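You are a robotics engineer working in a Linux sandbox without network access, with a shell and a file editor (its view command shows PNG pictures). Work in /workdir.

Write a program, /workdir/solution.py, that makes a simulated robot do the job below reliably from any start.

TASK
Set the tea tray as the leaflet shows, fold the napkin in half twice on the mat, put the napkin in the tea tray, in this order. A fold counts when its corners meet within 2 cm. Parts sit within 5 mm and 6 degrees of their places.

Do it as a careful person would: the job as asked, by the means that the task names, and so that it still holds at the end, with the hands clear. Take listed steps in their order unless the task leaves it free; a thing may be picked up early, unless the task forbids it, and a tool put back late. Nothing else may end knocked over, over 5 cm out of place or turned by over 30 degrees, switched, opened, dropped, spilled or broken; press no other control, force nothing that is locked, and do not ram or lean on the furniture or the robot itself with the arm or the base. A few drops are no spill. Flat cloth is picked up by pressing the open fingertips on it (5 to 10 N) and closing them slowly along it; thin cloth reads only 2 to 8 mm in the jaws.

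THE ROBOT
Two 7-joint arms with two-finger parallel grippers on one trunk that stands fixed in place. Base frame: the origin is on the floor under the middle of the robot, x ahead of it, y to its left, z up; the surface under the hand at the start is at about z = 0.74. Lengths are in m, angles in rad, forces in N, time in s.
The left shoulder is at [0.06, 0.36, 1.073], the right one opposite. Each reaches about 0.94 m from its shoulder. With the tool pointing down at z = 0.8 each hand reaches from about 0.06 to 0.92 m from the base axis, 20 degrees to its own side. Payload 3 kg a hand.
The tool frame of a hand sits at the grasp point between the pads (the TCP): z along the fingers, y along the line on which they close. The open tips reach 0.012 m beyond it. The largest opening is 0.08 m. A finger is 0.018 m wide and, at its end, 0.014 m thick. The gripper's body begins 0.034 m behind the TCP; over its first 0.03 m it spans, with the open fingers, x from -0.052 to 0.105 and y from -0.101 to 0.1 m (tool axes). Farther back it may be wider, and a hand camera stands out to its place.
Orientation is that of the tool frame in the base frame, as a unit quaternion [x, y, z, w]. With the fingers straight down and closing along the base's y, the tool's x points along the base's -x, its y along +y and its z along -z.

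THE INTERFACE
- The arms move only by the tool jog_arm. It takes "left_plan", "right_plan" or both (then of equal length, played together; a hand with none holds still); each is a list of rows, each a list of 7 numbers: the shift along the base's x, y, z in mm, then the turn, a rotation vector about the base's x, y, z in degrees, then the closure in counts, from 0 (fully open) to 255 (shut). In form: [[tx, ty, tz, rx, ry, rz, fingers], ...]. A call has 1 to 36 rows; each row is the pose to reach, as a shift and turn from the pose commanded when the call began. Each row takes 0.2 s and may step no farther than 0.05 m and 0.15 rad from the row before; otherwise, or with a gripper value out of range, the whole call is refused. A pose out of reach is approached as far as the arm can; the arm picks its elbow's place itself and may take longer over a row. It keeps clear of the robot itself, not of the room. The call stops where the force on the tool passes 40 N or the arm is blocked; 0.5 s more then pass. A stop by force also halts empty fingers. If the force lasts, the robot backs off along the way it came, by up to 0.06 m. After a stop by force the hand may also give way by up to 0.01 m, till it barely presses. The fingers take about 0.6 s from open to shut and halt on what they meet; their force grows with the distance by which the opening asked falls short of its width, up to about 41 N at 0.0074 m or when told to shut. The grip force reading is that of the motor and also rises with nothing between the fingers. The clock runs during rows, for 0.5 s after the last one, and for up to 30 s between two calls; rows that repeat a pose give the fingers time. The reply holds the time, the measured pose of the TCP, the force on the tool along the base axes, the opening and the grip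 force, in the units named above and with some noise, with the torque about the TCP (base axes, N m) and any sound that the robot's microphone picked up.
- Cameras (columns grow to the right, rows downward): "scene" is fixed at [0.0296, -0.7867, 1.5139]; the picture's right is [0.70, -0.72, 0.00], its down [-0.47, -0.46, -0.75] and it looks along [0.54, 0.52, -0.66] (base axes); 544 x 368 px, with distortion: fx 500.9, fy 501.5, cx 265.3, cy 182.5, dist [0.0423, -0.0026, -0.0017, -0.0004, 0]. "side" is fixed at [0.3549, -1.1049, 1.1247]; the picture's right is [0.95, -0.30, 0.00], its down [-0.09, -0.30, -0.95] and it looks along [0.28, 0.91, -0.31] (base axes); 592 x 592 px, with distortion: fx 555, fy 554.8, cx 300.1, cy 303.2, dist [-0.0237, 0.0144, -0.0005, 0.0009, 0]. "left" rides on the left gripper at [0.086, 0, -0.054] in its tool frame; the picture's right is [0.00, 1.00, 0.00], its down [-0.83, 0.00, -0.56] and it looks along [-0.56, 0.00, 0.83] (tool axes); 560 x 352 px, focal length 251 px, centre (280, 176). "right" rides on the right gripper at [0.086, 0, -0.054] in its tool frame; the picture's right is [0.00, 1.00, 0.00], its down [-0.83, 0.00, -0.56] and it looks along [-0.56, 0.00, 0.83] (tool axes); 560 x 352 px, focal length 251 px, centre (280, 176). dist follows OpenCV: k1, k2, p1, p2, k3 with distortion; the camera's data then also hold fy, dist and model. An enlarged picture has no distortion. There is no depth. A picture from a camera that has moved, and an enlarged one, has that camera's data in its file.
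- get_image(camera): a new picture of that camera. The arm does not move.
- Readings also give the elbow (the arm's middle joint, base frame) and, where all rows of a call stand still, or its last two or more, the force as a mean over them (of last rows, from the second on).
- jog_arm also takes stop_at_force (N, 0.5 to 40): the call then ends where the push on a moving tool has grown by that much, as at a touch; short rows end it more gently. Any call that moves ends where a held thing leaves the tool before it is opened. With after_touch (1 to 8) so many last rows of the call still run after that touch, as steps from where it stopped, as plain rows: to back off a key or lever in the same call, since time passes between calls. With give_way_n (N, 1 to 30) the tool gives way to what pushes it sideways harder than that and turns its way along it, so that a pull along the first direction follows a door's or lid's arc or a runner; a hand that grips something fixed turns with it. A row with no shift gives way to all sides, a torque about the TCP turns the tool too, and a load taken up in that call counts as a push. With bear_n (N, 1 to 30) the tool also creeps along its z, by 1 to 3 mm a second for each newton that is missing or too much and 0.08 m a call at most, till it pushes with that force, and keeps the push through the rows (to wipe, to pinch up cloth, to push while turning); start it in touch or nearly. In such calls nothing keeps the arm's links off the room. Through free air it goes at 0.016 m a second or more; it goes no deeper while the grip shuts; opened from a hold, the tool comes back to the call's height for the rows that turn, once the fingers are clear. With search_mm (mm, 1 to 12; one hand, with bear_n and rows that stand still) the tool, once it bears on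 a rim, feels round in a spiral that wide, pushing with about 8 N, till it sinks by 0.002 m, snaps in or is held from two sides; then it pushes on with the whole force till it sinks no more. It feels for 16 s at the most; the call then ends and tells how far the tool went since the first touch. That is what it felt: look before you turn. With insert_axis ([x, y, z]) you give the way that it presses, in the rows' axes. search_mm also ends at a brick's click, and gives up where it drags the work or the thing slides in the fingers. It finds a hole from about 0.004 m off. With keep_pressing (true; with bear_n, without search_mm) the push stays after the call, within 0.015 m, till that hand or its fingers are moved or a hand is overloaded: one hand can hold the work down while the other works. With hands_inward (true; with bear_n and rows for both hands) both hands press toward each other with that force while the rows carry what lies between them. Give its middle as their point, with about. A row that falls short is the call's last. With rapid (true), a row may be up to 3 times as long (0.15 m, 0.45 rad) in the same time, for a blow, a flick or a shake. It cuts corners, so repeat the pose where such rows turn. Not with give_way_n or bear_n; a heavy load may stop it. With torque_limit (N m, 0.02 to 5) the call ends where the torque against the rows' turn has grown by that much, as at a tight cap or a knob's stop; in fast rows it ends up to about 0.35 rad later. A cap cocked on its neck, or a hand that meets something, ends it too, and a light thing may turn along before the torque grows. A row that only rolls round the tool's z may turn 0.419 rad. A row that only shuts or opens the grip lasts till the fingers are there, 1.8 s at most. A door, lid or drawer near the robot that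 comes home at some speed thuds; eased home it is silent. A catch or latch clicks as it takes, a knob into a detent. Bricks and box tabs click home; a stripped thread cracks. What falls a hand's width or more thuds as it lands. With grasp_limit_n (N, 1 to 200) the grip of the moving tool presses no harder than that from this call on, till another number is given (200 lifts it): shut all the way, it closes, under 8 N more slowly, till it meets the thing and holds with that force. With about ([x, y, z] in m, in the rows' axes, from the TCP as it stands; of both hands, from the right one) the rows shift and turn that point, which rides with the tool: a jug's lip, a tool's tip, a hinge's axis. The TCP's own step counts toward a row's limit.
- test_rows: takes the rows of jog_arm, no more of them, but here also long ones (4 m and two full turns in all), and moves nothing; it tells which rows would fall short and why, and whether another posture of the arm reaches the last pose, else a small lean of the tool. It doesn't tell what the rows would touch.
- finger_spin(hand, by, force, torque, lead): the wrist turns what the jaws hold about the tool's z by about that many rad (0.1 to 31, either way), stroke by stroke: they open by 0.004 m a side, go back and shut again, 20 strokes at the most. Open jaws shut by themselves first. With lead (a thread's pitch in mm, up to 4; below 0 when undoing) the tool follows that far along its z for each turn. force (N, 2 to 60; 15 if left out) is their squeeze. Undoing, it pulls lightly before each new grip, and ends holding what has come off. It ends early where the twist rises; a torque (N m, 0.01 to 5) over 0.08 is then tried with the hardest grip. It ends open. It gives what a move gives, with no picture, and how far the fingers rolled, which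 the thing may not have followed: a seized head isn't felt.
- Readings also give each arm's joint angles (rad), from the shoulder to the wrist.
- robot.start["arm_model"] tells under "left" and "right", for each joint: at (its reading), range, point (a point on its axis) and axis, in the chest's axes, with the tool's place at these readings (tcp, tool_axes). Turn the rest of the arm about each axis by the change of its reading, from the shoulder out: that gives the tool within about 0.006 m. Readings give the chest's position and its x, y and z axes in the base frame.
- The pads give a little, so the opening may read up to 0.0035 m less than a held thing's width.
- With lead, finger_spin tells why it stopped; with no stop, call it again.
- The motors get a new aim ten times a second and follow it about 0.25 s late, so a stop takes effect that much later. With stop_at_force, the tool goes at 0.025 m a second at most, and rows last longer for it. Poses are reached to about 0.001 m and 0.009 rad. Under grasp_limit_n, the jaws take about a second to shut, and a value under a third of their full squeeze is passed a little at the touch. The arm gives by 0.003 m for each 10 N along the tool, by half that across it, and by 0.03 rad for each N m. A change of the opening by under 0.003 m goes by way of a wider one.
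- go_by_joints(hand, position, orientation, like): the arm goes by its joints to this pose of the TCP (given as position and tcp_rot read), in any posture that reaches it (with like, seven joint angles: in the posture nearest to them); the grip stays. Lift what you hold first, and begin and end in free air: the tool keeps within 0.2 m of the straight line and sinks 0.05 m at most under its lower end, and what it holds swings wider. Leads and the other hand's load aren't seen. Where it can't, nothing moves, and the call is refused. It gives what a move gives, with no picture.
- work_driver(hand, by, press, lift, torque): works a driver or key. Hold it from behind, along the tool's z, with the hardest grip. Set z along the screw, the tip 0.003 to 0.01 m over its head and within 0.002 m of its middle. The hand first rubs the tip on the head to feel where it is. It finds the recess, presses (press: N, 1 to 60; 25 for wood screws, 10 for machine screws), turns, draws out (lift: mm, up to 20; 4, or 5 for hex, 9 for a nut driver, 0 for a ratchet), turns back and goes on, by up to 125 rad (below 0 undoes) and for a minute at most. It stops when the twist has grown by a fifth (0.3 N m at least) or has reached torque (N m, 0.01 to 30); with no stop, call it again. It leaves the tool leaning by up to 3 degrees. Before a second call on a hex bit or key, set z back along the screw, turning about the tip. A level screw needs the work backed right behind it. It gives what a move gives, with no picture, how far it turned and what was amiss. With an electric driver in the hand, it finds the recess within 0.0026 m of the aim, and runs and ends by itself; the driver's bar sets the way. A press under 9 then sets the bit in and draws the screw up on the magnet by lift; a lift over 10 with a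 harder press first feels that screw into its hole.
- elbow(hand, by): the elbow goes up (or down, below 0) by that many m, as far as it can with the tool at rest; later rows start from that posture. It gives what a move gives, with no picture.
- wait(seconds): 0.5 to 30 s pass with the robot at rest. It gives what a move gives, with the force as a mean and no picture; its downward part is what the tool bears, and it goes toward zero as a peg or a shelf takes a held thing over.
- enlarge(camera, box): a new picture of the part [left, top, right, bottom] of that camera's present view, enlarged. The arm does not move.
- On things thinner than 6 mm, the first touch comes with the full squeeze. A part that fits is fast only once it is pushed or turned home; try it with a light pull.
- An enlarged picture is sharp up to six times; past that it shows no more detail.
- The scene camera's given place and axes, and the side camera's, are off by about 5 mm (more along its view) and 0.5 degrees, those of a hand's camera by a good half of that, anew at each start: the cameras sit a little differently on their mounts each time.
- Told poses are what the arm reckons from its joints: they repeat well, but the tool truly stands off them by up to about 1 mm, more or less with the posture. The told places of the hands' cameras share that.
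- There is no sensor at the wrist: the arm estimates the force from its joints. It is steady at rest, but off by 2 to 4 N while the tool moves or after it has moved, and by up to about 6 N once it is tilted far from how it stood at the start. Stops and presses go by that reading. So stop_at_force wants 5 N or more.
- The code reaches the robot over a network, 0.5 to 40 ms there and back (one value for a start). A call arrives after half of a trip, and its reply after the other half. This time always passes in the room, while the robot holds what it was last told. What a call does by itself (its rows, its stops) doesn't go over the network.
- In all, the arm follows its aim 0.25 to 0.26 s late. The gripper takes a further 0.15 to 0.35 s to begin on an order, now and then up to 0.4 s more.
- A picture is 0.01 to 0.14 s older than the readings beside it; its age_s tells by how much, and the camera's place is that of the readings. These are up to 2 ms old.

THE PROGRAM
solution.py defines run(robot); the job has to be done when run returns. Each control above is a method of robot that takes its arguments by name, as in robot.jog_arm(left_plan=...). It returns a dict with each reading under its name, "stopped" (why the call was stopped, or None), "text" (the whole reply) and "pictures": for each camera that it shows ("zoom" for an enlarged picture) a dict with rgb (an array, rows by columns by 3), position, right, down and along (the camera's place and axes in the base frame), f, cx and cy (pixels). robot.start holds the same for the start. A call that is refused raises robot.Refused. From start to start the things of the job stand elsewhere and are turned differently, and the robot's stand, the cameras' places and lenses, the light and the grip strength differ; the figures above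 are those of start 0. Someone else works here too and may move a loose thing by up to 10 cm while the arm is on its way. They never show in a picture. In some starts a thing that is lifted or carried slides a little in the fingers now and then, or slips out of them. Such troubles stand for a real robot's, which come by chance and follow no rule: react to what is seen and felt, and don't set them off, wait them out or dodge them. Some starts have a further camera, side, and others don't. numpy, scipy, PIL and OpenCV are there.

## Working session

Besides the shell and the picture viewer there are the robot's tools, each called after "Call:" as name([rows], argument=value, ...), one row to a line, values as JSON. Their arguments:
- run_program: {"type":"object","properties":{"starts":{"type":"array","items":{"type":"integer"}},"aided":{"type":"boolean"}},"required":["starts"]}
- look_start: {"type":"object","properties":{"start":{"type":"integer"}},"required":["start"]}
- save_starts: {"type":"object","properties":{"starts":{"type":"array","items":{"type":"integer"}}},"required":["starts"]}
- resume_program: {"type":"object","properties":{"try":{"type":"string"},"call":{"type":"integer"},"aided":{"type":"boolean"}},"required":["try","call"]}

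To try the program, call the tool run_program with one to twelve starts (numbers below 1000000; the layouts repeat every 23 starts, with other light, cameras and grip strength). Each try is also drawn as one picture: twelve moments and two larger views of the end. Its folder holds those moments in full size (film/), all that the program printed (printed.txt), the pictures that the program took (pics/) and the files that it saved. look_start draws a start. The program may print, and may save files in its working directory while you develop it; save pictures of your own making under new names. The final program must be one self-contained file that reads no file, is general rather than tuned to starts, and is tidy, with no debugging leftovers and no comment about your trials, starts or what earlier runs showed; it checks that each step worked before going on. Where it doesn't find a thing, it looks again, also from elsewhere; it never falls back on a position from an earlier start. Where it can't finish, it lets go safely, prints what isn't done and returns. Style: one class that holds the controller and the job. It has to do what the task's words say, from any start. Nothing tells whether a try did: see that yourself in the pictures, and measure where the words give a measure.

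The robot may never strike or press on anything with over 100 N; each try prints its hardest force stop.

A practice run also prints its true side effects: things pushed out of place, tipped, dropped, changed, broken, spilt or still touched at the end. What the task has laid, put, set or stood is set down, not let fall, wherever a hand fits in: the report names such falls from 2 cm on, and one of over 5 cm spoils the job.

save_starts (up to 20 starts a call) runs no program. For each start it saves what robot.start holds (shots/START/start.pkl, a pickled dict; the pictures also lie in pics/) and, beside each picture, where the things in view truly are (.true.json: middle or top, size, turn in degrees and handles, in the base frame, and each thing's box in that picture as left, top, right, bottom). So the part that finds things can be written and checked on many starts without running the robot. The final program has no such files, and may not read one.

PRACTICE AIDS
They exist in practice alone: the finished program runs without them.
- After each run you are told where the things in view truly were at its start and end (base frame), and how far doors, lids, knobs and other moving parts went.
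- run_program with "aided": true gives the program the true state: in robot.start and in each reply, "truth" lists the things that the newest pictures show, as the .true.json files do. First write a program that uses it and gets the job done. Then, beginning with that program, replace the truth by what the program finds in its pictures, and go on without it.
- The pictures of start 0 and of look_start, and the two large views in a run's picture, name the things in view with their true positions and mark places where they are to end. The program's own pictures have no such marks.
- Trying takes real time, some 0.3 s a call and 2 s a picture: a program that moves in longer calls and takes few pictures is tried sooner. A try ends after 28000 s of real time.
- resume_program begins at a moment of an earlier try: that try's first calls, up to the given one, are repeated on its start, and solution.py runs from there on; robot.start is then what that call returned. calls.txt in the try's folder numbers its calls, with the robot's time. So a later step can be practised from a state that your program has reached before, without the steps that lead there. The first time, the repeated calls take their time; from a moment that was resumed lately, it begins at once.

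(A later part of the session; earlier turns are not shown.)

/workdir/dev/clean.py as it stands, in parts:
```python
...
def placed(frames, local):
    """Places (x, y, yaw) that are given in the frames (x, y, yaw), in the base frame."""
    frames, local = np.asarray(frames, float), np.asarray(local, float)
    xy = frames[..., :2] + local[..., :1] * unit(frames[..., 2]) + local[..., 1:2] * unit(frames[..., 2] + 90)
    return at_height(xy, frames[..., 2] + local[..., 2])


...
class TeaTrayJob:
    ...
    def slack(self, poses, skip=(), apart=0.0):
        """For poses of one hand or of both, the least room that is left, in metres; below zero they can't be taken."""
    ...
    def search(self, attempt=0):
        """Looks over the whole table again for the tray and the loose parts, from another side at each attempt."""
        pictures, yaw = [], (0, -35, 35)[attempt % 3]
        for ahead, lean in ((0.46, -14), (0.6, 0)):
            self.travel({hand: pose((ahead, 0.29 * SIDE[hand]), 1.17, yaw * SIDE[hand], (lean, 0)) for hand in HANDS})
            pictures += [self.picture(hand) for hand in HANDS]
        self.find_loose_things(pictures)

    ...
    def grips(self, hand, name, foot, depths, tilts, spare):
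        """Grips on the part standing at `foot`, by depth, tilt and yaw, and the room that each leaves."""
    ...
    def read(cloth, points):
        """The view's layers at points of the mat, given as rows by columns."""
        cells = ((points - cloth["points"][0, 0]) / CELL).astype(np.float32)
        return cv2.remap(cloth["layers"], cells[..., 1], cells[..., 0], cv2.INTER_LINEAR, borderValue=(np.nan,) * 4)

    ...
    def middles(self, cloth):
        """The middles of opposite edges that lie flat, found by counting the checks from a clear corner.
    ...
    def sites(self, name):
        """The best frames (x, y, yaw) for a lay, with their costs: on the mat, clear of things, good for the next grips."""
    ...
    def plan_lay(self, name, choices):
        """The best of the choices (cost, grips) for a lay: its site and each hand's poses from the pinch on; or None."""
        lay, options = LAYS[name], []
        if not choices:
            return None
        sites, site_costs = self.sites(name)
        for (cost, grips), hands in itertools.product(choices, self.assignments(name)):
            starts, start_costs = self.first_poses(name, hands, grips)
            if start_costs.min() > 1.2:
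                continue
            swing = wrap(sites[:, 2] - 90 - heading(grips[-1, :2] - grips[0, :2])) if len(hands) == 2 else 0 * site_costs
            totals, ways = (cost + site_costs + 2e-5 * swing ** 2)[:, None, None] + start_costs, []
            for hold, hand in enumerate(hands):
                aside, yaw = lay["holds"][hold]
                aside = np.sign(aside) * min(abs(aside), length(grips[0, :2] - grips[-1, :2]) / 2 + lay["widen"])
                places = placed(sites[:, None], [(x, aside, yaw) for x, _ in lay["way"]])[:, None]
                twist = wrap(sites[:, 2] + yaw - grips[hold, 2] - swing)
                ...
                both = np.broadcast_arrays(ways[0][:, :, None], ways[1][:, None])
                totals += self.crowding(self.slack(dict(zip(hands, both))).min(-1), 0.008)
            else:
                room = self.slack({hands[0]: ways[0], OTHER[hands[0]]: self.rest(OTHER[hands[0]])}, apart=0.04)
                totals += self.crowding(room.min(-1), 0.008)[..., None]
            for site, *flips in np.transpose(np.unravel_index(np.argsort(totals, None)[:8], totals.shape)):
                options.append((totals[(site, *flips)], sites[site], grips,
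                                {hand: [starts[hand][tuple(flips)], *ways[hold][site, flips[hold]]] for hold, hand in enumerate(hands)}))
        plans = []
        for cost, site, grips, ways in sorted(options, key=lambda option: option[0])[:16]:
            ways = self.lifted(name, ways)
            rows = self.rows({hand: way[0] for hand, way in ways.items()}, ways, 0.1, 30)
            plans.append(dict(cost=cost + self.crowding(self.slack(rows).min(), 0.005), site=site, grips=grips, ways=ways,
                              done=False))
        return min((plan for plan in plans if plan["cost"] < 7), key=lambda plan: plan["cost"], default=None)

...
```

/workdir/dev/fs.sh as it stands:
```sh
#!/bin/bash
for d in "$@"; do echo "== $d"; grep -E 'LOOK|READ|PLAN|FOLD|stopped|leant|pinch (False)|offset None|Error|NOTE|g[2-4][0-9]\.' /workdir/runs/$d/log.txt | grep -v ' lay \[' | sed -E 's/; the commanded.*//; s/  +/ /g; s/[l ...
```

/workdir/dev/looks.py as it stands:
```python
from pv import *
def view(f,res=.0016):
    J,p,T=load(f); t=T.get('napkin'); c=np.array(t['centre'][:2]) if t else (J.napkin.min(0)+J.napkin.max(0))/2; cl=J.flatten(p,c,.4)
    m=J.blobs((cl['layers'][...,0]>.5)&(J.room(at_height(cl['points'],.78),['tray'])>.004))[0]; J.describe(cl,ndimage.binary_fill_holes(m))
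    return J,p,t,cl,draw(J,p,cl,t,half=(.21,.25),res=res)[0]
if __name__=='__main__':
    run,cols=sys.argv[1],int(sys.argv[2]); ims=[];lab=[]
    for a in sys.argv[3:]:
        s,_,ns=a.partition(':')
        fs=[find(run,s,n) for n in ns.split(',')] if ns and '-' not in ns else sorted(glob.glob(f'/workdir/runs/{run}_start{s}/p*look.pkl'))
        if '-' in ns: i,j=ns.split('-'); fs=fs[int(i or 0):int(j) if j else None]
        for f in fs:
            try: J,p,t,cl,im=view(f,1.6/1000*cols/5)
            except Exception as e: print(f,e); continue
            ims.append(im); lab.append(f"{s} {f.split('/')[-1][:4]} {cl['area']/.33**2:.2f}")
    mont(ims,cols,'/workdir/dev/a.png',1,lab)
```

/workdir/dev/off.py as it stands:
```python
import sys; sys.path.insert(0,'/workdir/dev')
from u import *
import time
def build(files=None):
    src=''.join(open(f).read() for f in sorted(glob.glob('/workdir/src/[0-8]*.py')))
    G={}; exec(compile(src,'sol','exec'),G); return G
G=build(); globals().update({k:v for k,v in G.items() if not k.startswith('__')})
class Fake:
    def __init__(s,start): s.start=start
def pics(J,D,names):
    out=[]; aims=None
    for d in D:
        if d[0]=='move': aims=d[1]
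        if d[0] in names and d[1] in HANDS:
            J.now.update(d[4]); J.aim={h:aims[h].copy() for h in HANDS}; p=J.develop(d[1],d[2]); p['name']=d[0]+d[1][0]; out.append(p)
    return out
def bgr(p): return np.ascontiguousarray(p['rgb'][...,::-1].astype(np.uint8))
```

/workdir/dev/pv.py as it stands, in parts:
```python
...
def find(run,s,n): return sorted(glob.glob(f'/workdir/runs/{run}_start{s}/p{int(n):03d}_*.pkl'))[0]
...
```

```bash
cd /workdir; dev/fs.sh 058_start3 058_start5 058_start10 058_start17 058_start20 | grep -v '^ \. w0.0 g.*\(touch\)\?$' | cut -c1-170
```

```text
== 058_start3
NOTE inset 0.002
 19.4 #15 LOOK p9 area 0.25 0.40 0.98 0.40 0.40 [101 122 166 227] [229 195] FOLD dists [76, 102, 107, 118, 124, 155] open 0.24
 PLAN rope cost -0.04 site [0.4198, -0.1048, 269.8803] l [0.48 0.108] 74>-90 t-12 L12
 . w0.0019 g22.4 
 . w0.0019 g22.0 stopped in row 1 (left hand): the force on the tool passed its limit at 40 N (the readings are from after the stop)
 48.5 #28 LOOK p11 area 0.25 0.77 0.40 0.40 0.40 [166 162 155 120] [174 244] FOLD dists [75, 107, 107, 118, 128, 155] open 0.24
 PLAN rope cost 0.79 site [0.408, -0.0979, 254.8803] l [0.481 0.117] -99>75 t-12 L12
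 . w0.0022 g22.1 
 87.4 #40 LOOK p13 area 0.37 0.94 0.40 0.40 0.40 [159 146 312 299] [425 160] FOLD dists [22, 99, 105, 312, 316, 415] open 0.35
 PLAN triangle cost 1.17 site [0.4097, 0.2977, 149.8803] r [ 0.408 -0.104] 66>60 t-12 L12 l [0.484 0.236] -113>-120 t11 L11
 . w0.0019 g21.9 
 . w0.0022 g21.9 
 123.0 #53 LOOK p16 area 0.45 0.40 0.40 0.40 0.98 [287 29 408 315] [417 303] FOLD dists [1, 309, 310, 314, 315, 431] open 0.44
 NOPLAN sheet 2
 PLAN triangle cost 1.50 site [0.4097, 0.2977, 149.8803] r [0.317 0.152] 46>60 t0 L0 l [0.516 0.453] -102>-120 t11 L11
 . w0.0022 g19.0 w0.0022 g21.5 
 161.7 #65 LOOK p19 area 0.43 0.40 0.40 0.40 0.40 [214 56 397 323] [392 263] FOLD dists [11, 292, 294, 299, 310, 430] open 0.44
 PLAN sheet cost 2.89 site [0.3303, 0.1254, 179.8803] r [0.548 0.217] 150>45 t22 L22 l [0.292 0.146] 43>-45 t-24 L24
 . w0.003 g21.8 
 . w0.0022 g21.7 
 204.2 #81 LOOK p22 area 0.45 0.40 0.40 0.40 0.40 [ 96 406 304 207] [301 367] FOLD dists [14, 288, 294, 298, 301, 406] open 0.45
 215.9 #88 LOOK p23 area 0.48 0.40 0.40 0.97 0.40 [104 408 328 227] [328 371] FOLD dists [15, 305, 319, 320, 325, 399] open 0.47
 PLAN sheet cost 1.70 site [0.3303, 0.1254, 179.8803] r [ 0.26 -0.05] 219>225 t11 L11 l [0.306 0.215] -75>-45 t-24 L24
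 . w0.0022 g21.9 
 . w0.0185 g0.1 w0.0181 g0.2 stopped in row 3 (left hand): the force on the tool passed its limit at 40 N (the readings are from after the stop)
 262.8 #105 LOOK p26 area 0.43 0.40 0.40 0.40 0.40 [206 208 277 283] [211 412] FOLD dists [19, 287, 295, 303, 307, 410] open 0.42
 278.3 #113 LOOK p27 area 0.56 0.40 0.40 0.85 0.40 [ 72 356 333 324] [326 414] FOLD dists [93, 260, 260, 322, 330, 409] open 0.55
 PLAN sheet cost 2.60 site [0.3303, 0.1254, 179.8803] r [ 0.263 -0.038] 34>45 t-12 L12 l [0.338 0.227] -72>-45 t-12 L12
 . w0.0363 g0.0 stopped in row 3 (right hand): the force on the tool passed its limit at 40 N (the readings are from after the stop)
 . w0.0022 g22.3 w0.0019 g22.2 
 319.2 #128 LOOK p30 area 0.77 0.40 0.40 0.90 0.92 [273 298 283 328] [416 421] FOLD dists [236, 261, 271, 326, 361, 408] open 0.75
 333.0 #137 LOOK p31 area 0.80 0.40 0.40 0.79 0.94 [276 292 318 307] [437 406] FOLD dists [243, 255, 305, 317, 387, 400] open 0.77
 353.7 #149 LOOK p33 area 0.93 0.40 0.95 0.94 0.96 [283 321 335 330] [429 466] FOLD dists [265, 284, 329, 334, 386, 463] open 0.9
 PLAN first cost 1.53 site [0.4409, 0.1676, 104.8803] r [0.304 0.149] 6>15 t11 L11 l [0.592 0.18 ] 3>15 t0 L0
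 . w0.0022 g21.7 w0.01 g21.6 
 398.9 #163 LOOK p36 area 0.53 0.40 0.69 0.40 0.63 [161 334 148 329] [361 370] FOLD dists [18, 24, 320, 328, 329, 338] open 0.51
 READ [[-14, -2], [-28, -12], [-20, -10]] w [-52, -36] [0.98 0.97] true [[[1, -2], [-16, -11]], [[4, 1], [-18, -8]]]
 412.5 #171 LOOK p37 area 0.49 0.40 0.68 0.96 0.40 [158 328 139 338] [370 359] FOLD dists [12, 18, 323, 328, 334, 339] open 0.49
 READ [[-2, -1], [-10, -8], [-9, -7]] w [-51, -42] [0.98 0.96] true [[[2, -1], [-3, -12]], [[9, 2], [-8, -4]]]
 422.8 #179 LOOK p38 area 0.49 0.40 0.57 0.98 0.87 [159 330 142 339] [371 362] FOLD dists [7, 8, 328, 330, 336, 337] open 0.49
 READ [[0, -1], [-10, -2], [-3, -1]] w [-40, -24] [0.98 0.99] true [[[1, 0], [2, -8]], [[3, 2], [-3, 1]]]
 PLAN second cost 0.14 site [0.5351, 0.065, -0.1197] l [0.426 0.166] -74>-90 t-12 L20 r [0.467 0.017] 106>90 t21 L21
 . w0.0081 g21.7 w0.0 g17.2 
 . w0.0026 g22.2 
 . w0.0026 g22.2 
 -> pinch False
== 058_start5
NOTE inset 0.002
 22.0 #15 LOOK p9 area 0.26 0.40 0.40 0.40 0.40 [190 189 141 107] [242 192] FOLD dists [68, 83, 89, 92, 97, 149] open 0.25
 PLAN rope cost 1.62 site [0.63, 0.1548, 90.1694] r [ 0.641 -0.056] 209>90 t0 L11
 . w0.0123 g26.9 
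 54.3 #27 LOOK p11 area 0.30 0.40 0.40 0.71 0.40 [221 115 326 119] [272 311] FOLD dists [53, 84, 170, 207, 252, 284] open 0.29
 PLAN rope cost 0.46 site [0.63, 0.1548, 90.1694] r [ 0.607 -0.118] -68>90 t0 L11
 . w0.002 g27.4 
 91.6 #38 LOOK p13 area 0.34 0.40 0.40 0.40 0.40 [275 356 130 241] [465 200] FOLD dists [91, 222, 246, 259, 264, 464] open 0.34
 PLAN triangle cost 0.20 site [0.7955, -0.0147, 0.1694] l [0.633 0.153] -85>-90 t0 L0 r [ 0.582 -0.239] -98>-90 t-24 L24
 . w0.0022 g28.7 
 . w0.0025 g28.5 
 132.7 #52 LOOK p16 area 0.45 0.40 0.40 0.76 0.40 [151 433 321 190] [338 370] FOLD dists [33, 296, 319, 325, 334, 441] open 0.44
 PLAN sheet cost 1.54 site [0.5804, 0.0146, 180.1694] r [ 0.611 -0.026] -14>45 t0 L44 l [0.806 0.161] -100>-45 t0 L44
 . w0.0022 g28.4 
 . w0.0017 g27.7 
 183.2 #70 LOOK p19 area 0.74 0.40 0.40 0.91 0.40 [232 315 309 277] [405 392] FOLD dists [232, 257, 276, 314, 358, 399] open 0.71
 201.7 #80 LOOK p21 area 0.73 0.40 0.56 0.94 0.40 [279 276 290 294] [346 453] FOLD dists [252, 282, 296, 306, 318, 469] open 0.7
 219.6 #89 LOOK p22 area 1.00 0.40 0.96 0.93 0.40 [318 326 332 328] [462 460] FOLD dists [301, 302, 321, 332, 432, 455] open 0.96
 PLAN first cost 3.16 site [0.7234, 0.022, 315.1694] l [0.672 0.187] -87>-135 t0 L24 r [ 0.677 -0.101] 93>45 t0 L12
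 . w0.0087 g25.7 w0.0078 g26.0 
 265.1 #103 LOOK p25 area 0.53 0.40 0.40 0.40 0.81 [181 297 175 340] [344 384] FOLD dists [16, 35, 304, 319, 333, 348] open 0.52
 READ [[-28, 30], [-16, 20], [-4, -10]] w [-26, -12] [0.89 0.98] true [[[15, 34], [-8, 7]], [[3, -1], [-3, -15]]]
 276.1 #110 LOOK p26 area 0.52 0.40 0.70 0.40 0.60 [159 297 169 330] [356 351] FOLD dists [33, 37, 301, 329, 330, 357] open 0.51
 READ [[1, -2], [-4, -29], [2, -27]] w [-37, -9] [0.89 0.94] true [[[9, -8], [-16, -35]], [[-1, 1], [16, -27]]]
 286.7 #117 LOOK p27 area 0.53 0.74 0.60 0.82 0.60 [152 342 175 338] [377 378] FOLD dists [23, 23, 310, 327, 328, 345] open 0.52
 READ [[-7, -3], [-2, -20], [1, -17]] w [-21, 3] [0.95 0.98] true [[[4, -6], [-10, -24]], [[2, 2], [18, -14]]]
 297.7 #124 LOOK p28 area 0.52 0.76 0.58 0.86 0.60 [151 313 170 340] [378 349] FOLD dists [18, 24, 301, 318, 319, 336] open 0.51
 READ [[-6, -3], [-1, -12], [-2, -9]] w [-18, 1] [0.95 0.95] true [[[6, -5], [-10, -24]], [[12, 12], [17, -5]]]
 311.4 #131 LOOK p29 area 0.52 0.79 0.40 0.58 0.85 [339 167 285 171] [348 360] FOLD dists [15, 18, 301, 311, 319, 329] open 0.51
 READ [[-6, -2], [-1, -11], [-2, -10]] w [-18, 3] [0.95 0.97] true [[[0, -7], [-10, -17]], [[11, 12], [15, -6]]]
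 NOPLAN second 1
== 058_start10
NOTE inset 0.005
 20.3 #16 LOOK p9 area 0.29 0.40 0.71 0.40 0.98 [183 186 115 195] [216 261] FOLD dists [72, 119, 131, 156, 228, 256] open 0.29
 NOPLAN sheet 2
 PLAN rope cost 0.36 site [0.5701, 0.2178, 120.0238] r [0.705 0.079] -48>-60 t11 L18
 . w0.0023 g36.5 
 56.9 #28 LOOK p11 area 0.50 0.40 0.40 0.71 0.94 [122 338 309 212] [239 419] FOLD dists [20, 132, 138, 275, 277, 403] open 0.48
 PLAN sheet cost 1.35 site [0.5202, 0.0146, 180.0238] r [ 0.611 -0.042] 38>45 t0 L32 l [0.567 0.213] -58>-45 t0 L22
 . w0.0031 g35.9 w0.006 g4.1 
 94.2 #42 LOOK p14 area 0.58 0.89 0.40 0.40 0.56 [232 252 289 213] [357 338] FOLD dists [51, 241, 256, 257, 269, 277] open 0.55
 PLAN sheet cost 1.64 site [0.8002, 0.0147, 0.0238] l [0.749 0.086] -144>-135 t0 L0 r [ 0.701 -0.085] 115>135 t0 L12
 . w0.002 g36.2 
 . w0.0018 g34.1 
 . w0.002 g35.9 w0.0016 g33.4 stopped in row 18 (right hand): the force on the tool passed its limit at 45 N (the readings are from after the stop)
 . w0.0042 g0.2 w0.0 g0.1 stopped in row 2 (right hand): the force on the tool passed its limit at 40 N (the readings are from after the stop)
 159.2 #67 LOOK p17 area 0.84 0.79 0.57 0.95 0.40 [323 330 283 226] [437 378] FOLD dists [242, 270, 273, 324, 341, 433] open 0.81
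 176.1 #78 LOOK p19 area 0.86 0.76 0.85 0.95 0.40 [329 324 304 231] [440 396] FOLD dists [248, 263, 299, 324, 352, 438] open 0.83
 193.7 #88 LOOK p21 area 0.93 0.78 0.87 0.97 0.57 [288 332 329 291] [447 427] FOLD dists [271, 286, 328, 333, 414, 444] open 0.9
 PLAN first cost 0.61 site [0.5972, -0.0684, 225.0238] r [ 0.66 -0.145] 93>135 t0 L44 l [0.63 0.137] -89>-45 t0 L0
 . w0.0021 g8.4 w0.0088 g35.8 
 . w0.0021 g8.5 w0.0 g0.0 stopped in row 8 (right hand): the held thing left the tool
 230.0 #104 LOOK p24 area 0.50 0.40 0.87 0.57 0.77 [147 327 151 316] [337 372] FOLD dists [15, 25, 305, 317, 330, 342] open 0.49
 READ [[5, 0], [1, 1], [-1, 2]] w [-4, -20] [0.62 0.96] true [[[23, 12], [19, -13]], [[0, 4], [-7, 17]]]
 246.6 #113 LOOK p25 area 0.49 0.40 0.90 0.55 0.92 [147 322 153 317] [335 371] FOLD dists [13, 26, 303, 314, 330, 340] open 0.48
 READ [[-21, 2], [1, 4], [-1, 2]] w [-55, -15] [0.97 0.96] true [[[-7, 11], [-9, -15]], [[-1, 3], [-7, 15]]]
 260.0 #120 LOOK p26 area 0.50 0.79 0.92 0.40 0.74 [181 332 145 325] [357 376] FOLD dists [14, 33, 307, 320, 330, 342] open 0.49
 READ [[3, -2], [3, 0], [-1, 2]] w [26, -23] [0.88 0.97] true [[[40, 13], [15, -8]], [[0, 5], [-6, 18]]]
 273.3 #127 LOOK p27 area 0.50 0.60 0.90 0.40 0.69 [179 327 146 327] [355 375] FOLD dists [12, 34, 302, 313, 330, 340] open 0.48
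 READ [[-23, 3], [1, 5], [-1, 2]] w [-35, -19] [0.98 0.96] true [[[9, 10], [-13, -16]], [[1, 4], [-5, 14]]]
 287.6 #134 LOOK p28 area 0.51 0.84 0.90 0.63 0.88 [183 333 142 336] [368 375] FOLD dists [12, 48, 310, 323, 330, 342] open 0.5
 READ [[2, -3], [2, -1], [0, 2]] w [38, -30] [0.92 0.95] true [[[54, 11], [9, -7]], [[-1, 3], [-4, 15]]]
 PLAN second cost 0.08 site [0.5778, 0.064, 165.0238] r [ 0.629 -0.048] 64>75 t12 L12 l [0.692 0.092] -116>-105 t21 L25
 . w0.0047 g0.4 w0.0073 g0.7 stopped in row 8 (right hand): the held thing left the tool
 . w0.002 g35.9 w0.0017 g36.6 
 . w0.0022 g36.2 
 . w0.0022 g35.7 
 -> pinch False
== 058_start17
NOTE inset 0.008
 23.8 #16 LOOK p9 area 0.28 0.40 0.40 0.93 0.59 [219 132 173 150] [199 276] FOLD dists [63, 98, 112, 129, 151, 167] open 0.28
 PLAN rope cost -0.09 site [0.6694, -0.3431, 270.0501] r [ 0.684 -0.217] 114>90 t0 L12
 57.3 #27 LOOK p11 area 0.40 0.65 0.99 0.40 0.40 [191 201 319 235] [418 199] FOLD dists [113, 145, 205, 312, 328, 424] open 0.39
 PLAN sheet cost 0.86 site [0.5591, -0.0232, 180.0501] r [ 0.675 -0.345] 87>45 t0 L32 l [ 0.583 -0.102] -29>-45 t-12 L44
 . w0.0021 g34.9 
 . w0.0023 g41.0 
 94.5 #42 LOOK p14 area 0.83 0.93 0.40 0.40 0.86 [328 318 298 279] [442 422] FOLD dists [262, 303, 318, 319, 410, 438] open 0.83
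 109.4 #50 LOOK p15 area 0.90 0.92 0.77 0.58 0.71 [327 333 310 306] [440 462] FOLD dists [285, 314, 324, 330, 434, 451] open 0.89
 126.5 #59 LOOK p16 area 0.97 0.95 0.91 0.78 0.90 [335 334 319 316] [468 454] FOLD dists [288, 320, 332, 333, 446, 453] open 0.95
 PLAN first cost 5.37 site [0.7422, -0.03, 45.0501] l [0.696 0.107] -93>-45 t0 L12 r [ 0.673 -0.173] 86>135 t0 L12
 . w0.0017 g44.2 w0.0021 g39.7 
 164.7 #72 LOOK p19 area 0.50 0.96 0.40 0.97 0.87 [164 317 155 335] [371 355] FOLD dists [4, 11, 327, 327, 331, 331] open 0.49
 READ [[0, 0], [0, 4], [0, 4]] w [-12, -1] [0.99 0.92] true [[[10, -2], [-1, -2]], [[0, 2], [2, 6]]]
 177.0 #79 LOOK p20 area 0.49 0.96 0.40 0.97 0.91 [168 316 154 331] [369 354] FOLD dists [5, 11, 326, 327, 330, 331] open 0.49
 READ [[0, 0], [-2, 3], [0, 4]] w [-13, 3] [0.99 0.95] true [[[11, -1], [0, -2]], [[-1, 2], [3, 5]]]
 190.1 #86 LOOK p21 area 0.50 0.97 0.40 0.96 0.94 [167 315 156 331] [370 353] FOLD dists [5, 11, 326, 327, 330, 331] open 0.49
 READ [[0, 1], [-5, 3], [0, 2]] w [-10, 3] [0.99 0.95] true [[[11, -1], [0, -2]], [[-1, 0], [3, 4]]]
 PLAN second cost 0.79 site [0.7241, 0.0069, 0.0501] l [ 0.745 -0.017] -134>-90 t-4 L12 r [ 0.641 -0.128] 46>90 t16 L21
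 . w0.0017 g35.2 w0.0019 g37.2 
 . w0.0019 g29.3 
 -> pinch False
== 058_start20
NOTE inset 0.005
 23.4 #16 LOOK p9 area 0.30 0.40 0.96 0.40 0.65 [ 99 207 215 176] [226 255] FOLD dists [98, 105, 126, 155, 233, 256] open 0.3
 PLAN rope cost -0.21 site [0.71, 0.005, 89.9441] r [0.697 0.006] 67>90 t0 L0
 . w0.0022 g39.9 
 54.2 #27 LOOK p11 area 0.37 0.40 0.92 0.80 0.40 [298 337 164 193] [464 173] FOLD dists [31, 149, 157, 313, 314, 460] open 0.38
 PLAN sheet cost 0.87 site [0.5399, -0.1049, 179.9441] r [ 0.648 -0.263] 25>45 t0 L22 l [0.712 0.009] -89>-45 t0 L44
 . w0.0022 g39.7 
 . w0.0019 g39.5 
 113.8 #45 LOOK p14 area 0.65 0.66 0.40 0.40 0.97 [302 275 283 190] [395 347] FOLD dists [151, 290, 293, 293, 344, 376] open 0.63
 PLAN sheet cost 1.36 site [0.7955, -0.0715, 14.9441] l [ 0.785 -0.021] 31>60 t22 L30 r [ 0.696 -0.249] 103>150 t0 L12
 . w0.0019 g36.8 w0.0 g29.4 
 -> pinch False
 175.6 #66 LOOK p17 area 0.70 0.64 0.40 0.60 0.96 [311 281 314 187] [400 375] FOLD dists [149, 296, 301, 308, 348, 387] open 0.67
 PLAN square cost 2.51 site [0.5323, -0.1349, 179.9441] r [ 0.538 -0.247] 80>90 t0 L22 l [0.571 0.017] -103>-90 t0 L44
 . w0.0019 g36.7 w0.003 g39.7 
 216.6 #80 LOOK p20 area 0.83 0.89 0.89 0.92 0.98 [335 278 332 245] [416 431] FOLD dists [236, 238, 311, 335, 387, 413] open 0.8
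 231.6 #88 LOOK p21 area 0.87 0.96 0.70 0.95 0.98 [337 283 337 271] [441 433] FOLD dists [253, 260, 316, 338, 414, 416] open 0.84
 245.9 #96 LOOK p22 area 0.79 0.94 0.40 0.96 0.87 [315 288 328 270] [404 446] FOLD dists [246, 256, 311, 315, 370, 431] open 0.77
 258.0 #103 LOOK p23 area 0.86 0.95 0.83 0.96 0.95 [333 280 337 280] [431 442] FOLD dists [245, 253, 318, 333, 395, 424] open 0.84
 271.9 #111 LOOK p24 area 0.80 0.94 0.40 0.93 0.98 [328 280 320 266] [442 405] FOLD dists [238, 252, 302, 328, 389, 409] open 0.78
 PLAN square cost 0.54 site [0.8026, -0.1295, 14.9441] l [ 0.775 -0.005] -91>-75 t22 L22 r [ 0.734 -0.282] 87>105 t0 L12
 . w0.0019 g39.7 w0.0 g30.1 
 . w0.0019 g39.6 
 329.5 #129 LOOK p27 area 0.93 0.94 0.88 0.40 0.80 [325 291 329 309] [451 437] FOLD dists [285, 302, 321, 324, 427, 445] open 0.91
 PLAN first cost 1.76 site [0.6168, -0.128, 224.9441] r [ 0.682 -0.302] 104>135 t0 L44 l [ 0.626 -0.021] -77>-45 t0 L12
 . w0.0019 g34.4 w0.0065 g30.4 
 raise RuntimeError("the napkin was not found")
 RuntimeError('the napkin was not found')
```

```bash
cd /workdir; wc -l dev/x[1-6].py dev/f[0-2].py dev/k0.py; ls dev/old; for f in x2 x3 x4 x5; do echo "--- $f"; cut -c1-220 dev/$f.py | head -40; done
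```

```text
   17 dev/x1.py
    7 dev/x2.py
    7 dev/x3.py
   23 dev/x4.py
   25 dev/x5.py
    3 dev/x6.py
   35 dev/f0.py
   29 dev/f1.py
   21 dev/f2.py
   57 dev/k0.py
  224 total
e1.py
e2.py
e3.py
e4.py
e5.py
e6.py
e7.py
--- x2
def _run(s):
    s.survey()
    for i in range(5):
        cloth=s.look_at_napkin()
        if i==4 or cloth['area']>.96*NAPKIN**2: break
        any(s.lay(name,cloth,ch) for name,ch in s.ways_to_open(cloth))
TeaTrayJob.run=_run
--- x3
def HANG(s,at,d):
    _sides(s,'a',True)
    def shake(xs,zs):
        s.play({h:shifted(p,vec(*xs)[:,None]*d,vec(*zs)) for h,p in at.items()},rapid=True); s.move({h:[p] for h,p in at.items()})
    tests={'Hfast':([.12,0]*4+[0],[0]*9),'V':([0]*9,[.13,0]*4+[0]),'Hslow':([.14,.14,0,0]*2+[0],[0]*9),'Vslow':([0]*9,[.14,.14,0,0]*2+[0])}
    names=list(tests); k=_n[0]%4; names=names[k:]+names[:k]
    for n in names: shake(*tests[n]); _sides(s,n,n==names[-1])
--- x4
def _run(s):
    rng=np.random.default_rng(int(abs(s.now['left_position'][0])*1e4)); out=[]
    s.move({h:[s.rest(h)] for h in HANDS})
    n=0
    while len(out)<150:
        c=vec(rng.uniform(.4,.8),rng.uniform(-.15,.15)); d=rng.uniform(.15,.33)*unit(90+rng.uniform(-90,90)); z=rng.choice([.8,.9,1.08])
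        P={}
        for h in HANDS:
            xy=c+SIDE[h]*d/2; yaw=float(s.handy(h,xy,rng.uniform(-180,180))); 
            P[h]=pose(xy,max(z,1.08) ,yaw,rng.choice([0,12,22,-12,-24])*unit(yaw)+rng.choice([0,0,12,25])*normed(xy-SHOULDER[h][:2]),0)
            P[h][2]=z+.05
        if min(s.arm(h,P[h][None])[2][0] for h in HANDS)<.015: continue
        a,ra,_=s.arm('left',P['left'][None]); b,rb,_=s.arm('right',P['right'][None]); g=(length(a[0][:,None]-b[0])-ra[:,None]-rb).min()
        if not 0<g<.1: continue
        plans={}
        for h in HANDS:
            poses=np.array([s.aim[h]+k*(P[h]-s.aim[h]) for k in np.linspace(.1,1,10)])
            turns=s.turn(poses)*Rotation.from_quat(s.now[h+'_tcp_rot']).inv()
            plans[h+'_plan']=np.c_[1000*(poses[:,:3]-s.now[h+'_position']),turns.as_rotvec(degrees=True),np.full(10,255)].tolist()
        r=s.robot.test_rows(**plans); out.append((P,r['text']))
        if len(out)<4: _log(list(r.keys()),r['text'],r.get('stopped'))
    pickle.dump(out,open('tr.pkl','wb'))
TeaTrayJob.run=_run
--- x5
_trace('stroke')
def _truth(tag):
    c=np.array(_T['napkin']['own_corners']); _log('           FOLD',tag,'sides',(1000*length(c-np.roll(c,-1,0))).round().astype(int).tolist(),'diag',(1000*length(c[:2]-c[2:])).round().astype(int).tolist(),'open',_T['napk
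def _run(s):
    s.survey()
    for i in range(6):
        cloth=s.look_at_napkin()
        if i==5 or cloth['area']>.72*NAPKIN**2: break
        any(s.lay(name,cloth,ch) for name,ch in s.ways_to_open(cloth))
    _truth('start')
    if cloth['area']<.6*NAPKIN**2: return
    last=None
    for n,kind in enumerate('SSDDSSDD'):
        q=s.quad(cloth); ds=sorted([(q[0],q[2]),(q[1],q[3])],key=lambda d:length(d[0]['at']-d[1]['at']))
        if length(ds[0][0]['at']-ds[0][1]['at'])>.457 and cloth['area']>.97*NAPKIN**2: break
        if n%2 and abs(normed(ds[0][0]['at']-ds[0][1]['at'])@last)>.7: ds=ds[::-1]
        a,b=sorted(ds[0],key=lambda k:-k['score']); last=normed(a['at']-b['at']); short=.467-length(a['at']-b['at'])
        pa,pb=a['at']+.022*a['inward'],b['at']+.022*b['inward']
        if kind=='S': d=max(short,0)/2+.008; ok=s.stroke([(pa,pa+d*last),(pb,pb-d*last)]) or s.stroke([(pa,pa),(pb,pb-2*d*last)]) or s.stroke([(pa,pa+2*d*last),(pb,pb)])
        else:
            if short<.012: continue
            d=min(.1,2*short+.02); ok=s.stroke([(pa,pa+d*last)]) or s.stroke([(pa,pa+.6*d*last)]) or s.stroke([(pb,pb-d*last)])
        if ok: cloth=s.look_at_napkin()
        _truth(f"{kind} {ok} short {short:.3f} {a['score']:.2f} {b['score']:.2f} p{_n[0]} area {cloth['area']/NAPKIN**2:.2f}")
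TeaTrayJob.run=_run
```

```bash
cd /workdir; tail -12 runs/058_start16/log.txt | cut -c1-250; echo; tail -32 runs/058_start20/log.txt | cut -c1-220; nproc; free -g | head -2; python3 -c "import mujoco" 
```

```text
          -> stroke True
            pic p013_spread_out_look left 
            pic p014_spread_out_look left 
  68.3 #38   LOOK p14 area 0.96 0.72 0.81 0.93 0.98 [309 324 329 329] [461 452]
           FOLD  dists [295, 313, 331, 333, 445, 453] open 0.93 mid [0.681, -0.051]
        -> spread_out <cloth>
  68.3 #38 lay [first, <cloth>, [[0, [[0.5385, -0.0625, -1.1499], [0.8234, -0.0553, 178.5167]]], [0, [[0.8239, -0.0373, 178.5167], [0.5388, -0.0445, -1.1499]]], [0, [[0.6843, -0.1921, 90.0768], [0.6934, 0.0825, 278.0768]]], [0, [[0.6755, 0.08, 278.07
           PLAN first cost 2.14 site [0.722, -0.0525, 44.8322] l [0.676 0.08 ] -82>-45 t0 L0 r [ 0.666 -0.192] 90>135 t0 L12
            pic p015_lay left 
  74.8 #40   offset [<cloth>, <cloth>, [0.6755, 0.08], True] 
        -> lay {cost:2.1412, site:[0.722, -0.0525, 44.8322], grips:[[0.6755, 0.08, 278.0768], [0.6663, -0.1921, 90.0768]], ways:{left:<(11, 7)>, right:<(11, 7)>}, done:False}
END 74.8 {tea caddy:[0.5418, -0.3594, 0.74], sugar tin:[0.8722, -0.3796, 0.74], milk powder tin:[0.6374, -0.332, 0.74], enamel cup:[0.7246, -0.4424, 0.74]} [0.6913, 0.422, 248.375]

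            pic p037_look_search right 
            pic p038_look_search left 
            pic p039_look_search right 
 380.0 #156 search [4] 
            pic p040_look_search left 
            pic p041_look_search right 
            pic p042_look_search left 
            pic p043_look_search right 
 386.6 #162 search [5] 
            pic p044_look_search left 
            pic p045_look_search right 
            pic p046_look_search left 
            pic p047_look_search right 
  File "solution.py", line 1678, in run
    try: job.run()
         ~~~~~~~^^
  File "solution.py", line 1721, in _run
    s.survey(); s.place_napkin()
                ~~~~~~~~~~~~~~^^
  File "solution.py", line 1618, in place_napkin
    fold = fold and self.trim(fold)
                    ~~~~~~~~~^^^^^^
  File "solution.py", line 1583, in trim
    fold = self.read_fold(self.look_at_napkin(), fold)
                          ~~~~~~~~~~~~~~~~~~~^^
  File "solution.py", line 1690, in _look2
    _stack.append('look'); c=_look(s,*a,**k); _stack.pop(); q=s.quad(c); P=np.array([k['at'] for k in q])
                             ~~~~~^^^^^^^^^^
  File "solution.py", line 1027, in look_at_napkin
    raise RuntimeError("the napkin was not found")
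 RuntimeError('the napkin was not found')
END 394.5 {tea caddy:[0.8277, -0.4956, 0.74], sugar tin:[0.8946, -0.5724, 0.74], milk powder tin:[0.7541, -0.5228, 0.74], enamel cup:[0.7903, -0.6191, 0.74]} [0.7177, 0.2813, 27.9]
2
               total        used        free      shared  buff/cache   available
Mem:               3           0           3           0           0           3
```

```bash
cd /workdir; grep -n -A26 'PLAN first' runs/058_start20/log.txt | cut -c1-230; for f in dev/old/e*.py; do echo "--- $f"; wc -l $f; grep -n '^def \|^#' $f | cut -c1-150 | head -12; done
```

```text
150:           PLAN first cost 1.76 site [0.6168, -0.128, 224.9441] r [ 0.682 -0.302] 104>135 t0 L44 l [ 0.626 -0.021] -77>-45 t0 L12
151-            pic p028_lay right 
152- 336.4 #131   offset [<cloth>, <cloth>, [0.6824, -0.302], True] 
153-          -> offset [0.0016, 0.0016]
154-            pic p029_lay left 
155- 336.4 #132   offset [<cloth>, <cloth>, [0.626, -0.0206], True] 
156-          -> offset [0.0016, 0.0004]
157- 336.4 #132   pinch [{right:[0.684, -0.3004, 0.758, 103.9151, 0.0, 0.0, 44.0], left:[0.6276, -0.0202, 0.758, -76.7516, 0.0, 0.0, 44.0]}, {right:[-0.0, -0.0], left:[-0.0, -0.0]}, set(), {right:0.0008, left:0.0008}] 
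158-              . r[0.684, -0.3001, 0.7572] F[-0.7, -0.4, 1.2] w0.0444 g0.0 touch
159-              . l[0.6278, -0.0202, 0.757] F[-0.1, 1.5, 2.0] w0.0444 g0.2 touch
160-              . l[0.628, -0.0208, 0.7569] F[0.1, -1.0, 7.5] w0.0019 g34.4 r[0.6847, -0.2998, 0.7569] F[0.2, -0.3, 6.8] w0.0065 g30.4 
161-          -> pinch True
162- 357.9 #138   let_go [[right, left], [-0.0, -0.0], False] 
163-        -> lay {cost:1.7634, site:[0.6168, -0.128, 224.9441], grips:[[0.6824, -0.302, 103.9151], [0.626, -0.0206, -76.7516]], ways:{right:<(11, 7)>, left:<(11, 7)>}, done:True}
164-          pic p030_look right 
165- 365.3 #142 search [1] 
166-            pic p031_look_search left 
167-            pic p032_look_search right 
168-            pic p033_look_search left 
169-            pic p034_look_search right 
170-          pic p035_look right 
171- 376.1 #150 search [3] 
172-            pic p036_look_search left 
173-            pic p037_look_search right 
174-            pic p038_look_search left 
175-            pic p039_look_search right 
176- 380.0 #156 search [4] 
--- dev/old/e1.py
18 dev/old/e1.py
1:def run(robot):
--- dev/old/e2.py
25 dev/old/e2.py
1:def run(robot):
--- dev/old/e3.py
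25 dev/old/e3.py
1:def wrap(a,c,per=360): return (a-c+per/2)%per-per/2+c
2:def run(robot):
--- dev/old/e4.py
30 dev/old/e4.py
1:def run(robot):
--- dev/old/e5.py
57 dev/old/e5.py
1:def run(robot):
--- dev/old/e6.py
41 dev/old/e6.py
25:def run(robot):
--- dev/old/e7.py
17 dev/old/e7.py
1:def run(robot):
```

View /workdir/runs/058_start20/film.png

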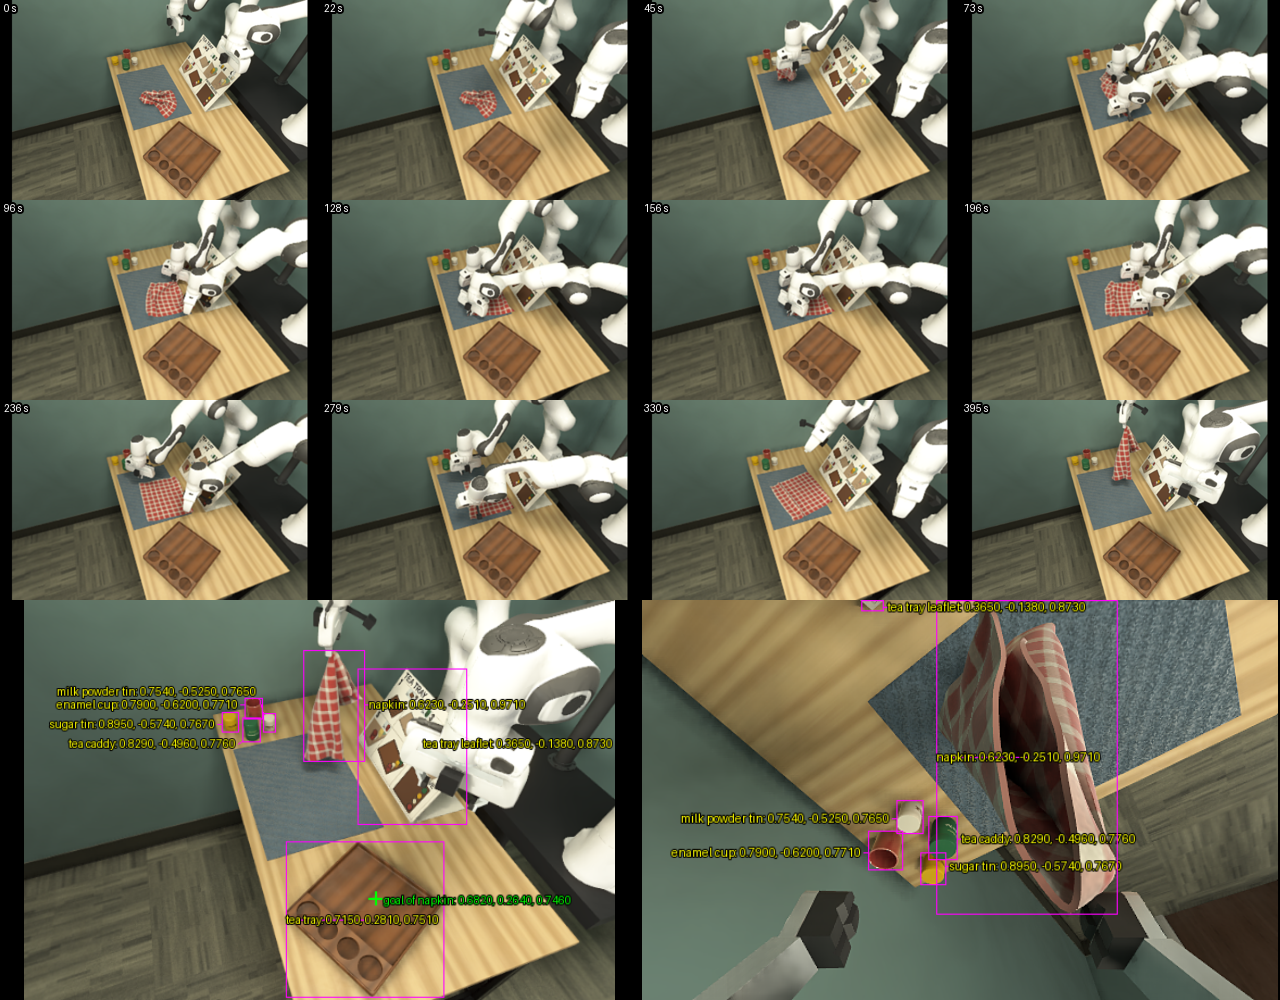

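```bash
cd /workdir; cat dev/t20.py; cat dev/mkres.py; cat dev/x6.py; cat dev/u.py | head -30; cat dev/pv.py
```

```text
from looks import *
for run,s,ns in (('054',19,(35,36)),('054',20,(71,72,74,79)),('054',0,(65,66,67,68)),('054',2,(54,56)),('054',21,(54,56)),('054',12,(60,61))):
  for n in ns:
    J,p,t,cl,im=view(find(run,s,n)); M=J.middles(cl); t0=time.time()
    name,ch=next(iter(J.ways_to_open(cl)))
    pl=[J.plan_lay(name,[(0,g)]) for c,g in ch] if s in(19,20) and n in(36,72,79) else []
    print(s,n,round(cl['area']/.33**2,2),[(a.round(3)[:2].tolist(),b.round(3)[:2].tolist()) for a,b,_ in M],name,[(round(c,1),g[:,:2].mean(0).round(2).tolist(),q and round(q['cost'],1)) for (c,g),q in zip(ch,pl)])
import sys,pickle,glob,base64,zlib
S=[]
for a in sys.argv[1:]:
    run,s,n=a.split(':'); fs=sorted(glob.glob(f'/workdir/runs/{run}_start{s}/p*look.pkl'))
    f=fs[int(n)] if n.startswith('-') else glob.glob(f'/workdir/runs/{run}_start{s}/p{int(n):03d}_*.pkl')[0]
    p,st,T=pickle.load(open(f,'rb')); st['_tag']=a; g=glob.glob(f.rsplit('/',1)[0]+'/fold'+f.split('/p')[-1][:3]+'.pkl'); st['_fold']=pickle.load(open(g[0],'rb')) if g else None
    S.append(st); print(f'{run}_start{s}',st['_calls'],st['now']['time'])
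open('/workdir/dev/states.py','w').write('''
import base64,zlib
_STATES=pickle.loads(zlib.decompress(base64.b64decode(%r)))
def _restore(s):
    st=min(_STATES,key=lambda st:sum(length(vec(*st['now'][h+'_position'])-s.now[h+'_position']) for h in HANDS)+.001*abs(st['now']['time']-s.now['time']))
    s.__dict__.update({k:v for k,v in st.items() if k!='now'}); _log('RESUMED',st['_tag'],st['now']['time'],s.now['time']); return st['_tag']
'''%base64.b64encode(zlib.compress(pickle.dumps(S))))
def _run(s):
    _restore(s); s.place_napkin()
TeaTrayJob.run=_run
import pickle,numpy as np,sys,cv2,glob,json
sys.path.insert(0,'/workdir/dev')
from mont import mont
np.set_printoptions(precision=4,suppress=True,linewidth=170)
def proj(p,P):
    d=np.asarray(P)-p['position']; z=d@np.array(p['along'])
    return np.stack([p['cx']+p['f']*(d@np.array(p['right']))/z,p['cy']+p.get('fy',p['f'])*(d@np.array(p['down']))/z],-1)
def rect(p,c,half,z=.744,res=.001):
    xs=c[0]+half[0]-np.arange(int(2*half[0]/res))*res; ys=c[1]+half[1]-np.arange(int(2*half[1]/res))*res
    X,Y=np.meshgrid(xs,ys,indexing='ij'); q=proj(p,np.stack([X,Y,X*0+z],-1)).astype(np.float32)-.5
    return cv2.remap(np.ascontiguousarray(p['rgb'][...,::-1]),q[...,0],q[...,1],cv2.INTER_LINEAR),X,Y
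def loadD(s,run='042'):
    D=pickle.load(open(f'/workdir/runs/{run}_start{s}/D.pkl','rb'))
    T={}
    for t in D[0][1]['truth']: T[t['name']+('T' if 'top' in t else '')]=t
    P={}
    for d in D:
        if d[0] in('start','move'): continue
        P.setdefault(d[0]+d[1][0],[]).append(d[2])
        for t in d[3] or []: T.setdefault(t['name']+('T' if 'top' in t else ''),t)
    return D,T,P
GOOD=(0,1,5,10,13,15,16,19,20)
import sys; sys.path.insert(0,'/workdir/dev')
from off import *
def load(f):
    p,st,T=pickle.load(open(f,'rb')); J=TeaTrayJob.__new__(TeaTrayJob); J.__dict__.update(st)
    p['rgb']=p['rgb'].astype(np.float32); p['colour']=p['colour'].astype(np.float32); return J,p,T
def find(run,s,n): return sorted(glob.glob(f'/workdir/runs/{run}_start{s}/p{int(n):03d}_*.pkl'))[0]
def draw(J,p,cloth,t=None,half=(.25,.28),res=.0012,c=None):
    if c is None: c=(cloth['inside'].min(0)+cloth['inside'].max(0))/2
    P=J.plane(c,half,res,.745)[::-1,::-1]; im=np.ascontiguousarray(np.nan_to_num(J.sample(p,p['rgb'],P))[...,::-1].astype(np.uint8))
    Q=lambda q: tuple(np.round(((P[0,0,:2]-np.array(q[:2]))/res)[::-1]).astype(int).tolist())
    if cloth:
        m=(J.read(cloth,P[...,:2])[...,0]>.5).astype(np.uint8); cv2.drawContours(im,cv2.findContours(m,0,1)[0],-1,(160,160,0),1)
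        for tip,d in cloth['tips']: cv2.line(im,Q(tip),Q(tip-.012*d),(255,0,255),1)
        for k in cloth['corners']:
            for e in k['edges']:
                cv2.line(im,Q(k['at']),Q(k['at']+.03*e),(0,255,0),1)
            cv2.putText(im,f"{k['score']:.2f}"+''.join('WR'[int(b>0)] for b in k['begins']),Q(k['at']+[.012,.02]),0,.42,(0,255,0),1)
    if t:
        for q in t['own_corners']: cv2.circle(im,Q(q),6,(0,255,255),1)
    return im,Q
if __name__=='__main__':
    run,cols,scale=sys.argv[1],int(sys.argv[2]),float(sys.argv[3]); ims=[];lab=[]
    for a in sys.argv[4:]:
        s,ns=a.split(':')
        for n in ns.split(','):
            f=find(run,s,n); J,p,T=load(f); im=bgr(p); im[~p['clear']]=im[~p['clear']]*.6+[60,0,0]
            ims.append(cv2.resize(im,None,fx=min(560/im.shape[1],352/im.shape[0]),fy=min(560/im.shape[1],352/im.shape[0]))); lab.append(s+' '+f.split('/')[-1][1:-4])
    mont(ims,cols,'/workdir/dev/a.png',scale,lab)
```

```bash
cd /workdir/dev; cat >> off.py <<'E'
def patched(name,*pairs):
    import re,textwrap
    src=''.join(open(f).read() for f in sorted(glob.glob('/workdir/src/[0-8]*.py')))
    m=re.search(r'^    def '+name+r'\(.*?(?=^    (?:def|@|# ---)|\Z)',src,re.S|re.M); s=textwrap.dedent(m.group(0))
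    for a,b in pairs: assert a in s,a; s=s.replace(a,b)
    ns={}; exec(s,G,ns); setattr(TeaTrayJob,name,ns[name])
E
cat > t21.py <<'E'
from looks import *
patched('plan_lay',('if plan["cost"] < 7','if plan["cost"] < 99'),("if start_costs.min() > 1.2:","print('    start',hands,grips[:,:2].round(2).tolist(),start_costs.min().round(2))\n        if start_costs.min() > 1.2:"),("    plans = []","    plans = []; print('  best totals',np.sort([o[0] for o in options])[:3], 'site cost',site_costs[:3],sites[:3].round(2).tolist())"))
for run,s,n in (('058',1,22),('058',13,19),('058',19,20),('058',21,20)):
    J,p,t,cl,im=view(find(run,s,n)); print(s,'leaflet',J.leaflet,'mat',J.mat)
    options = [option for a, b, begins in J.middles(cl) for option in ((a, b), (b, a))]
    choices = [(0, np.array([placed(left, (0.0, 0.022, 90)), placed(right, (-0.0, 0.022, 90))])) for left, right in options]
    pl=J.plan_lay('first',choices)
    if pl: print('  ->',pl['cost'],pl['site']); [print(h,np.c_[w[:,:6],J.slack({h:w})].round(3)) for h,w in pl['ways'].items()] if s==13 else 0
E
python3 t21.py | grep -v 'start.* [0-9][0-9]\.[0-9]*$'
```

```text
1 leaflet [0.4735 0.0178 1.5    0.21  ] mat [ 0.7292 -0.046  -0.062 ]
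  best totals [] site cost [0.2111 0.2984 0.3066] [[0.66, -0.05, 134.94], [0.67, 0.05, 119.94], [0.67, -0.05, 239.94]]
13 leaflet [ 0.5351  0.0173 -1.5     0.21  ] mat [ 0.7791 -0.1446  0.0708]
    start ('left', 'right') [[0.71, 0.12], [0.69, -0.17]] 0.0
    start ('right', 'left') [[0.69, -0.17], [0.71, 0.12]] 0.0
  best totals [16.3527 16.4175 16.4642] site cost [3.7874 3.9674 5.6153] [[0.67, -0.06, 135.07], [0.69, -0.06, 135.07], [0.69, -0.03, 135.07]]
  -> 16.352739986222055 [  0.5866  -0.0954 165.0708]
right [[   0.692   -0.168    0.758  -94.649    0.973   11.961    0.042]
 [   0.692   -0.168    0.792  -94.649    0.973   11.961    0.039]
 [   0.692   -0.168    0.913  -94.649    0.973   11.961    0.029]
 [   0.714   -0.195    0.93   -96.705    1.401   11.918    0.028]
 [   0.736   -0.222    0.93   -98.761    1.828   11.86     0.028]
 [   0.757   -0.248    0.93  -100.817    2.252   11.787    0.028]
 [   0.779   -0.275    0.93  -102.873    2.674   11.698    0.027]
 [   0.801   -0.301    0.93  -104.929    3.092   11.595    0.026]
 [   0.724   -0.28     0.87  -104.929    3.092   11.595    0.031]
 [   0.598   -0.247    0.78  -104.929    3.092   11.595    0.022]
 [   0.55    -0.234    0.765 -104.929    8.244   30.92     0.008]]
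left [[   0.714    0.119    0.758  -92.649   -0.      -0.       0.021]
 [   0.714    0.119    0.792  -92.649   -0.      -0.       0.041]
 [   0.714    0.119    0.913  -92.649   -0.      -0.       0.089]
 [   0.747    0.091    0.93   -95.105   -0.      -0.       0.059]
 [   0.779    0.062    0.93   -97.561   -0.      -0.       0.019]
 [   0.811    0.034    0.93  -100.017   11.006   -4.783    0.021]
 [   0.843    0.005    0.93  -102.473   29.141  -13.221    0.035]
 [   0.875   -0.024    0.93  -104.929   39.797  -18.766    0.014]
 [   0.797   -0.004    0.87  -104.929   10.763   -5.306    0.019]
 [   0.672    0.03     0.78  -104.929   -0.      -0.       0.045]
 [   0.623    0.043    0.765 -104.929    3.092   11.595    0.013]]
19 leaflet [ 0.4694 -0.0617 -1.      0.21  ] mat [ 0.7295 -0.1941 -0.1743]
    start ('left', 'right') [[0.64, -0.02], [0.71, -0.29]] 0.0
    start ('right', 'left') [[0.71, -0.29], [0.64, -0.02]] 0.0
  best totals [6.0493 6.3625 7.5648] site cost [0.2251 0.2758 0.3613] [[0.66, -0.08, 134.83], [0.66, -0.05, 134.83], [0.64, -0.08, 134.83]]
  -> 7.56478648870056 [  0.7221  -0.1235 344.8257]
21 leaflet [ 0.5174 -0.0692 -1.5     0.2102] mat [ 0.7304 -0.1446  0.0956]
    start ('left', 'right') [[0.68, 0.14], [0.69, -0.14]] 0.0
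    start ('right', 'left') [[0.69, -0.14], [0.68, 0.14]] 0.0
  best totals [15.7397 15.8045 15.888 ] site cost [1.0911 1.2726 1.4509] [[0.67, 0.04, 120.1], [0.67, -0.02, 120.1], [0.67, 0.01, 120.1]]
  -> 15.887979724459873 [  0.5954  -0.1449 180.0956]
```

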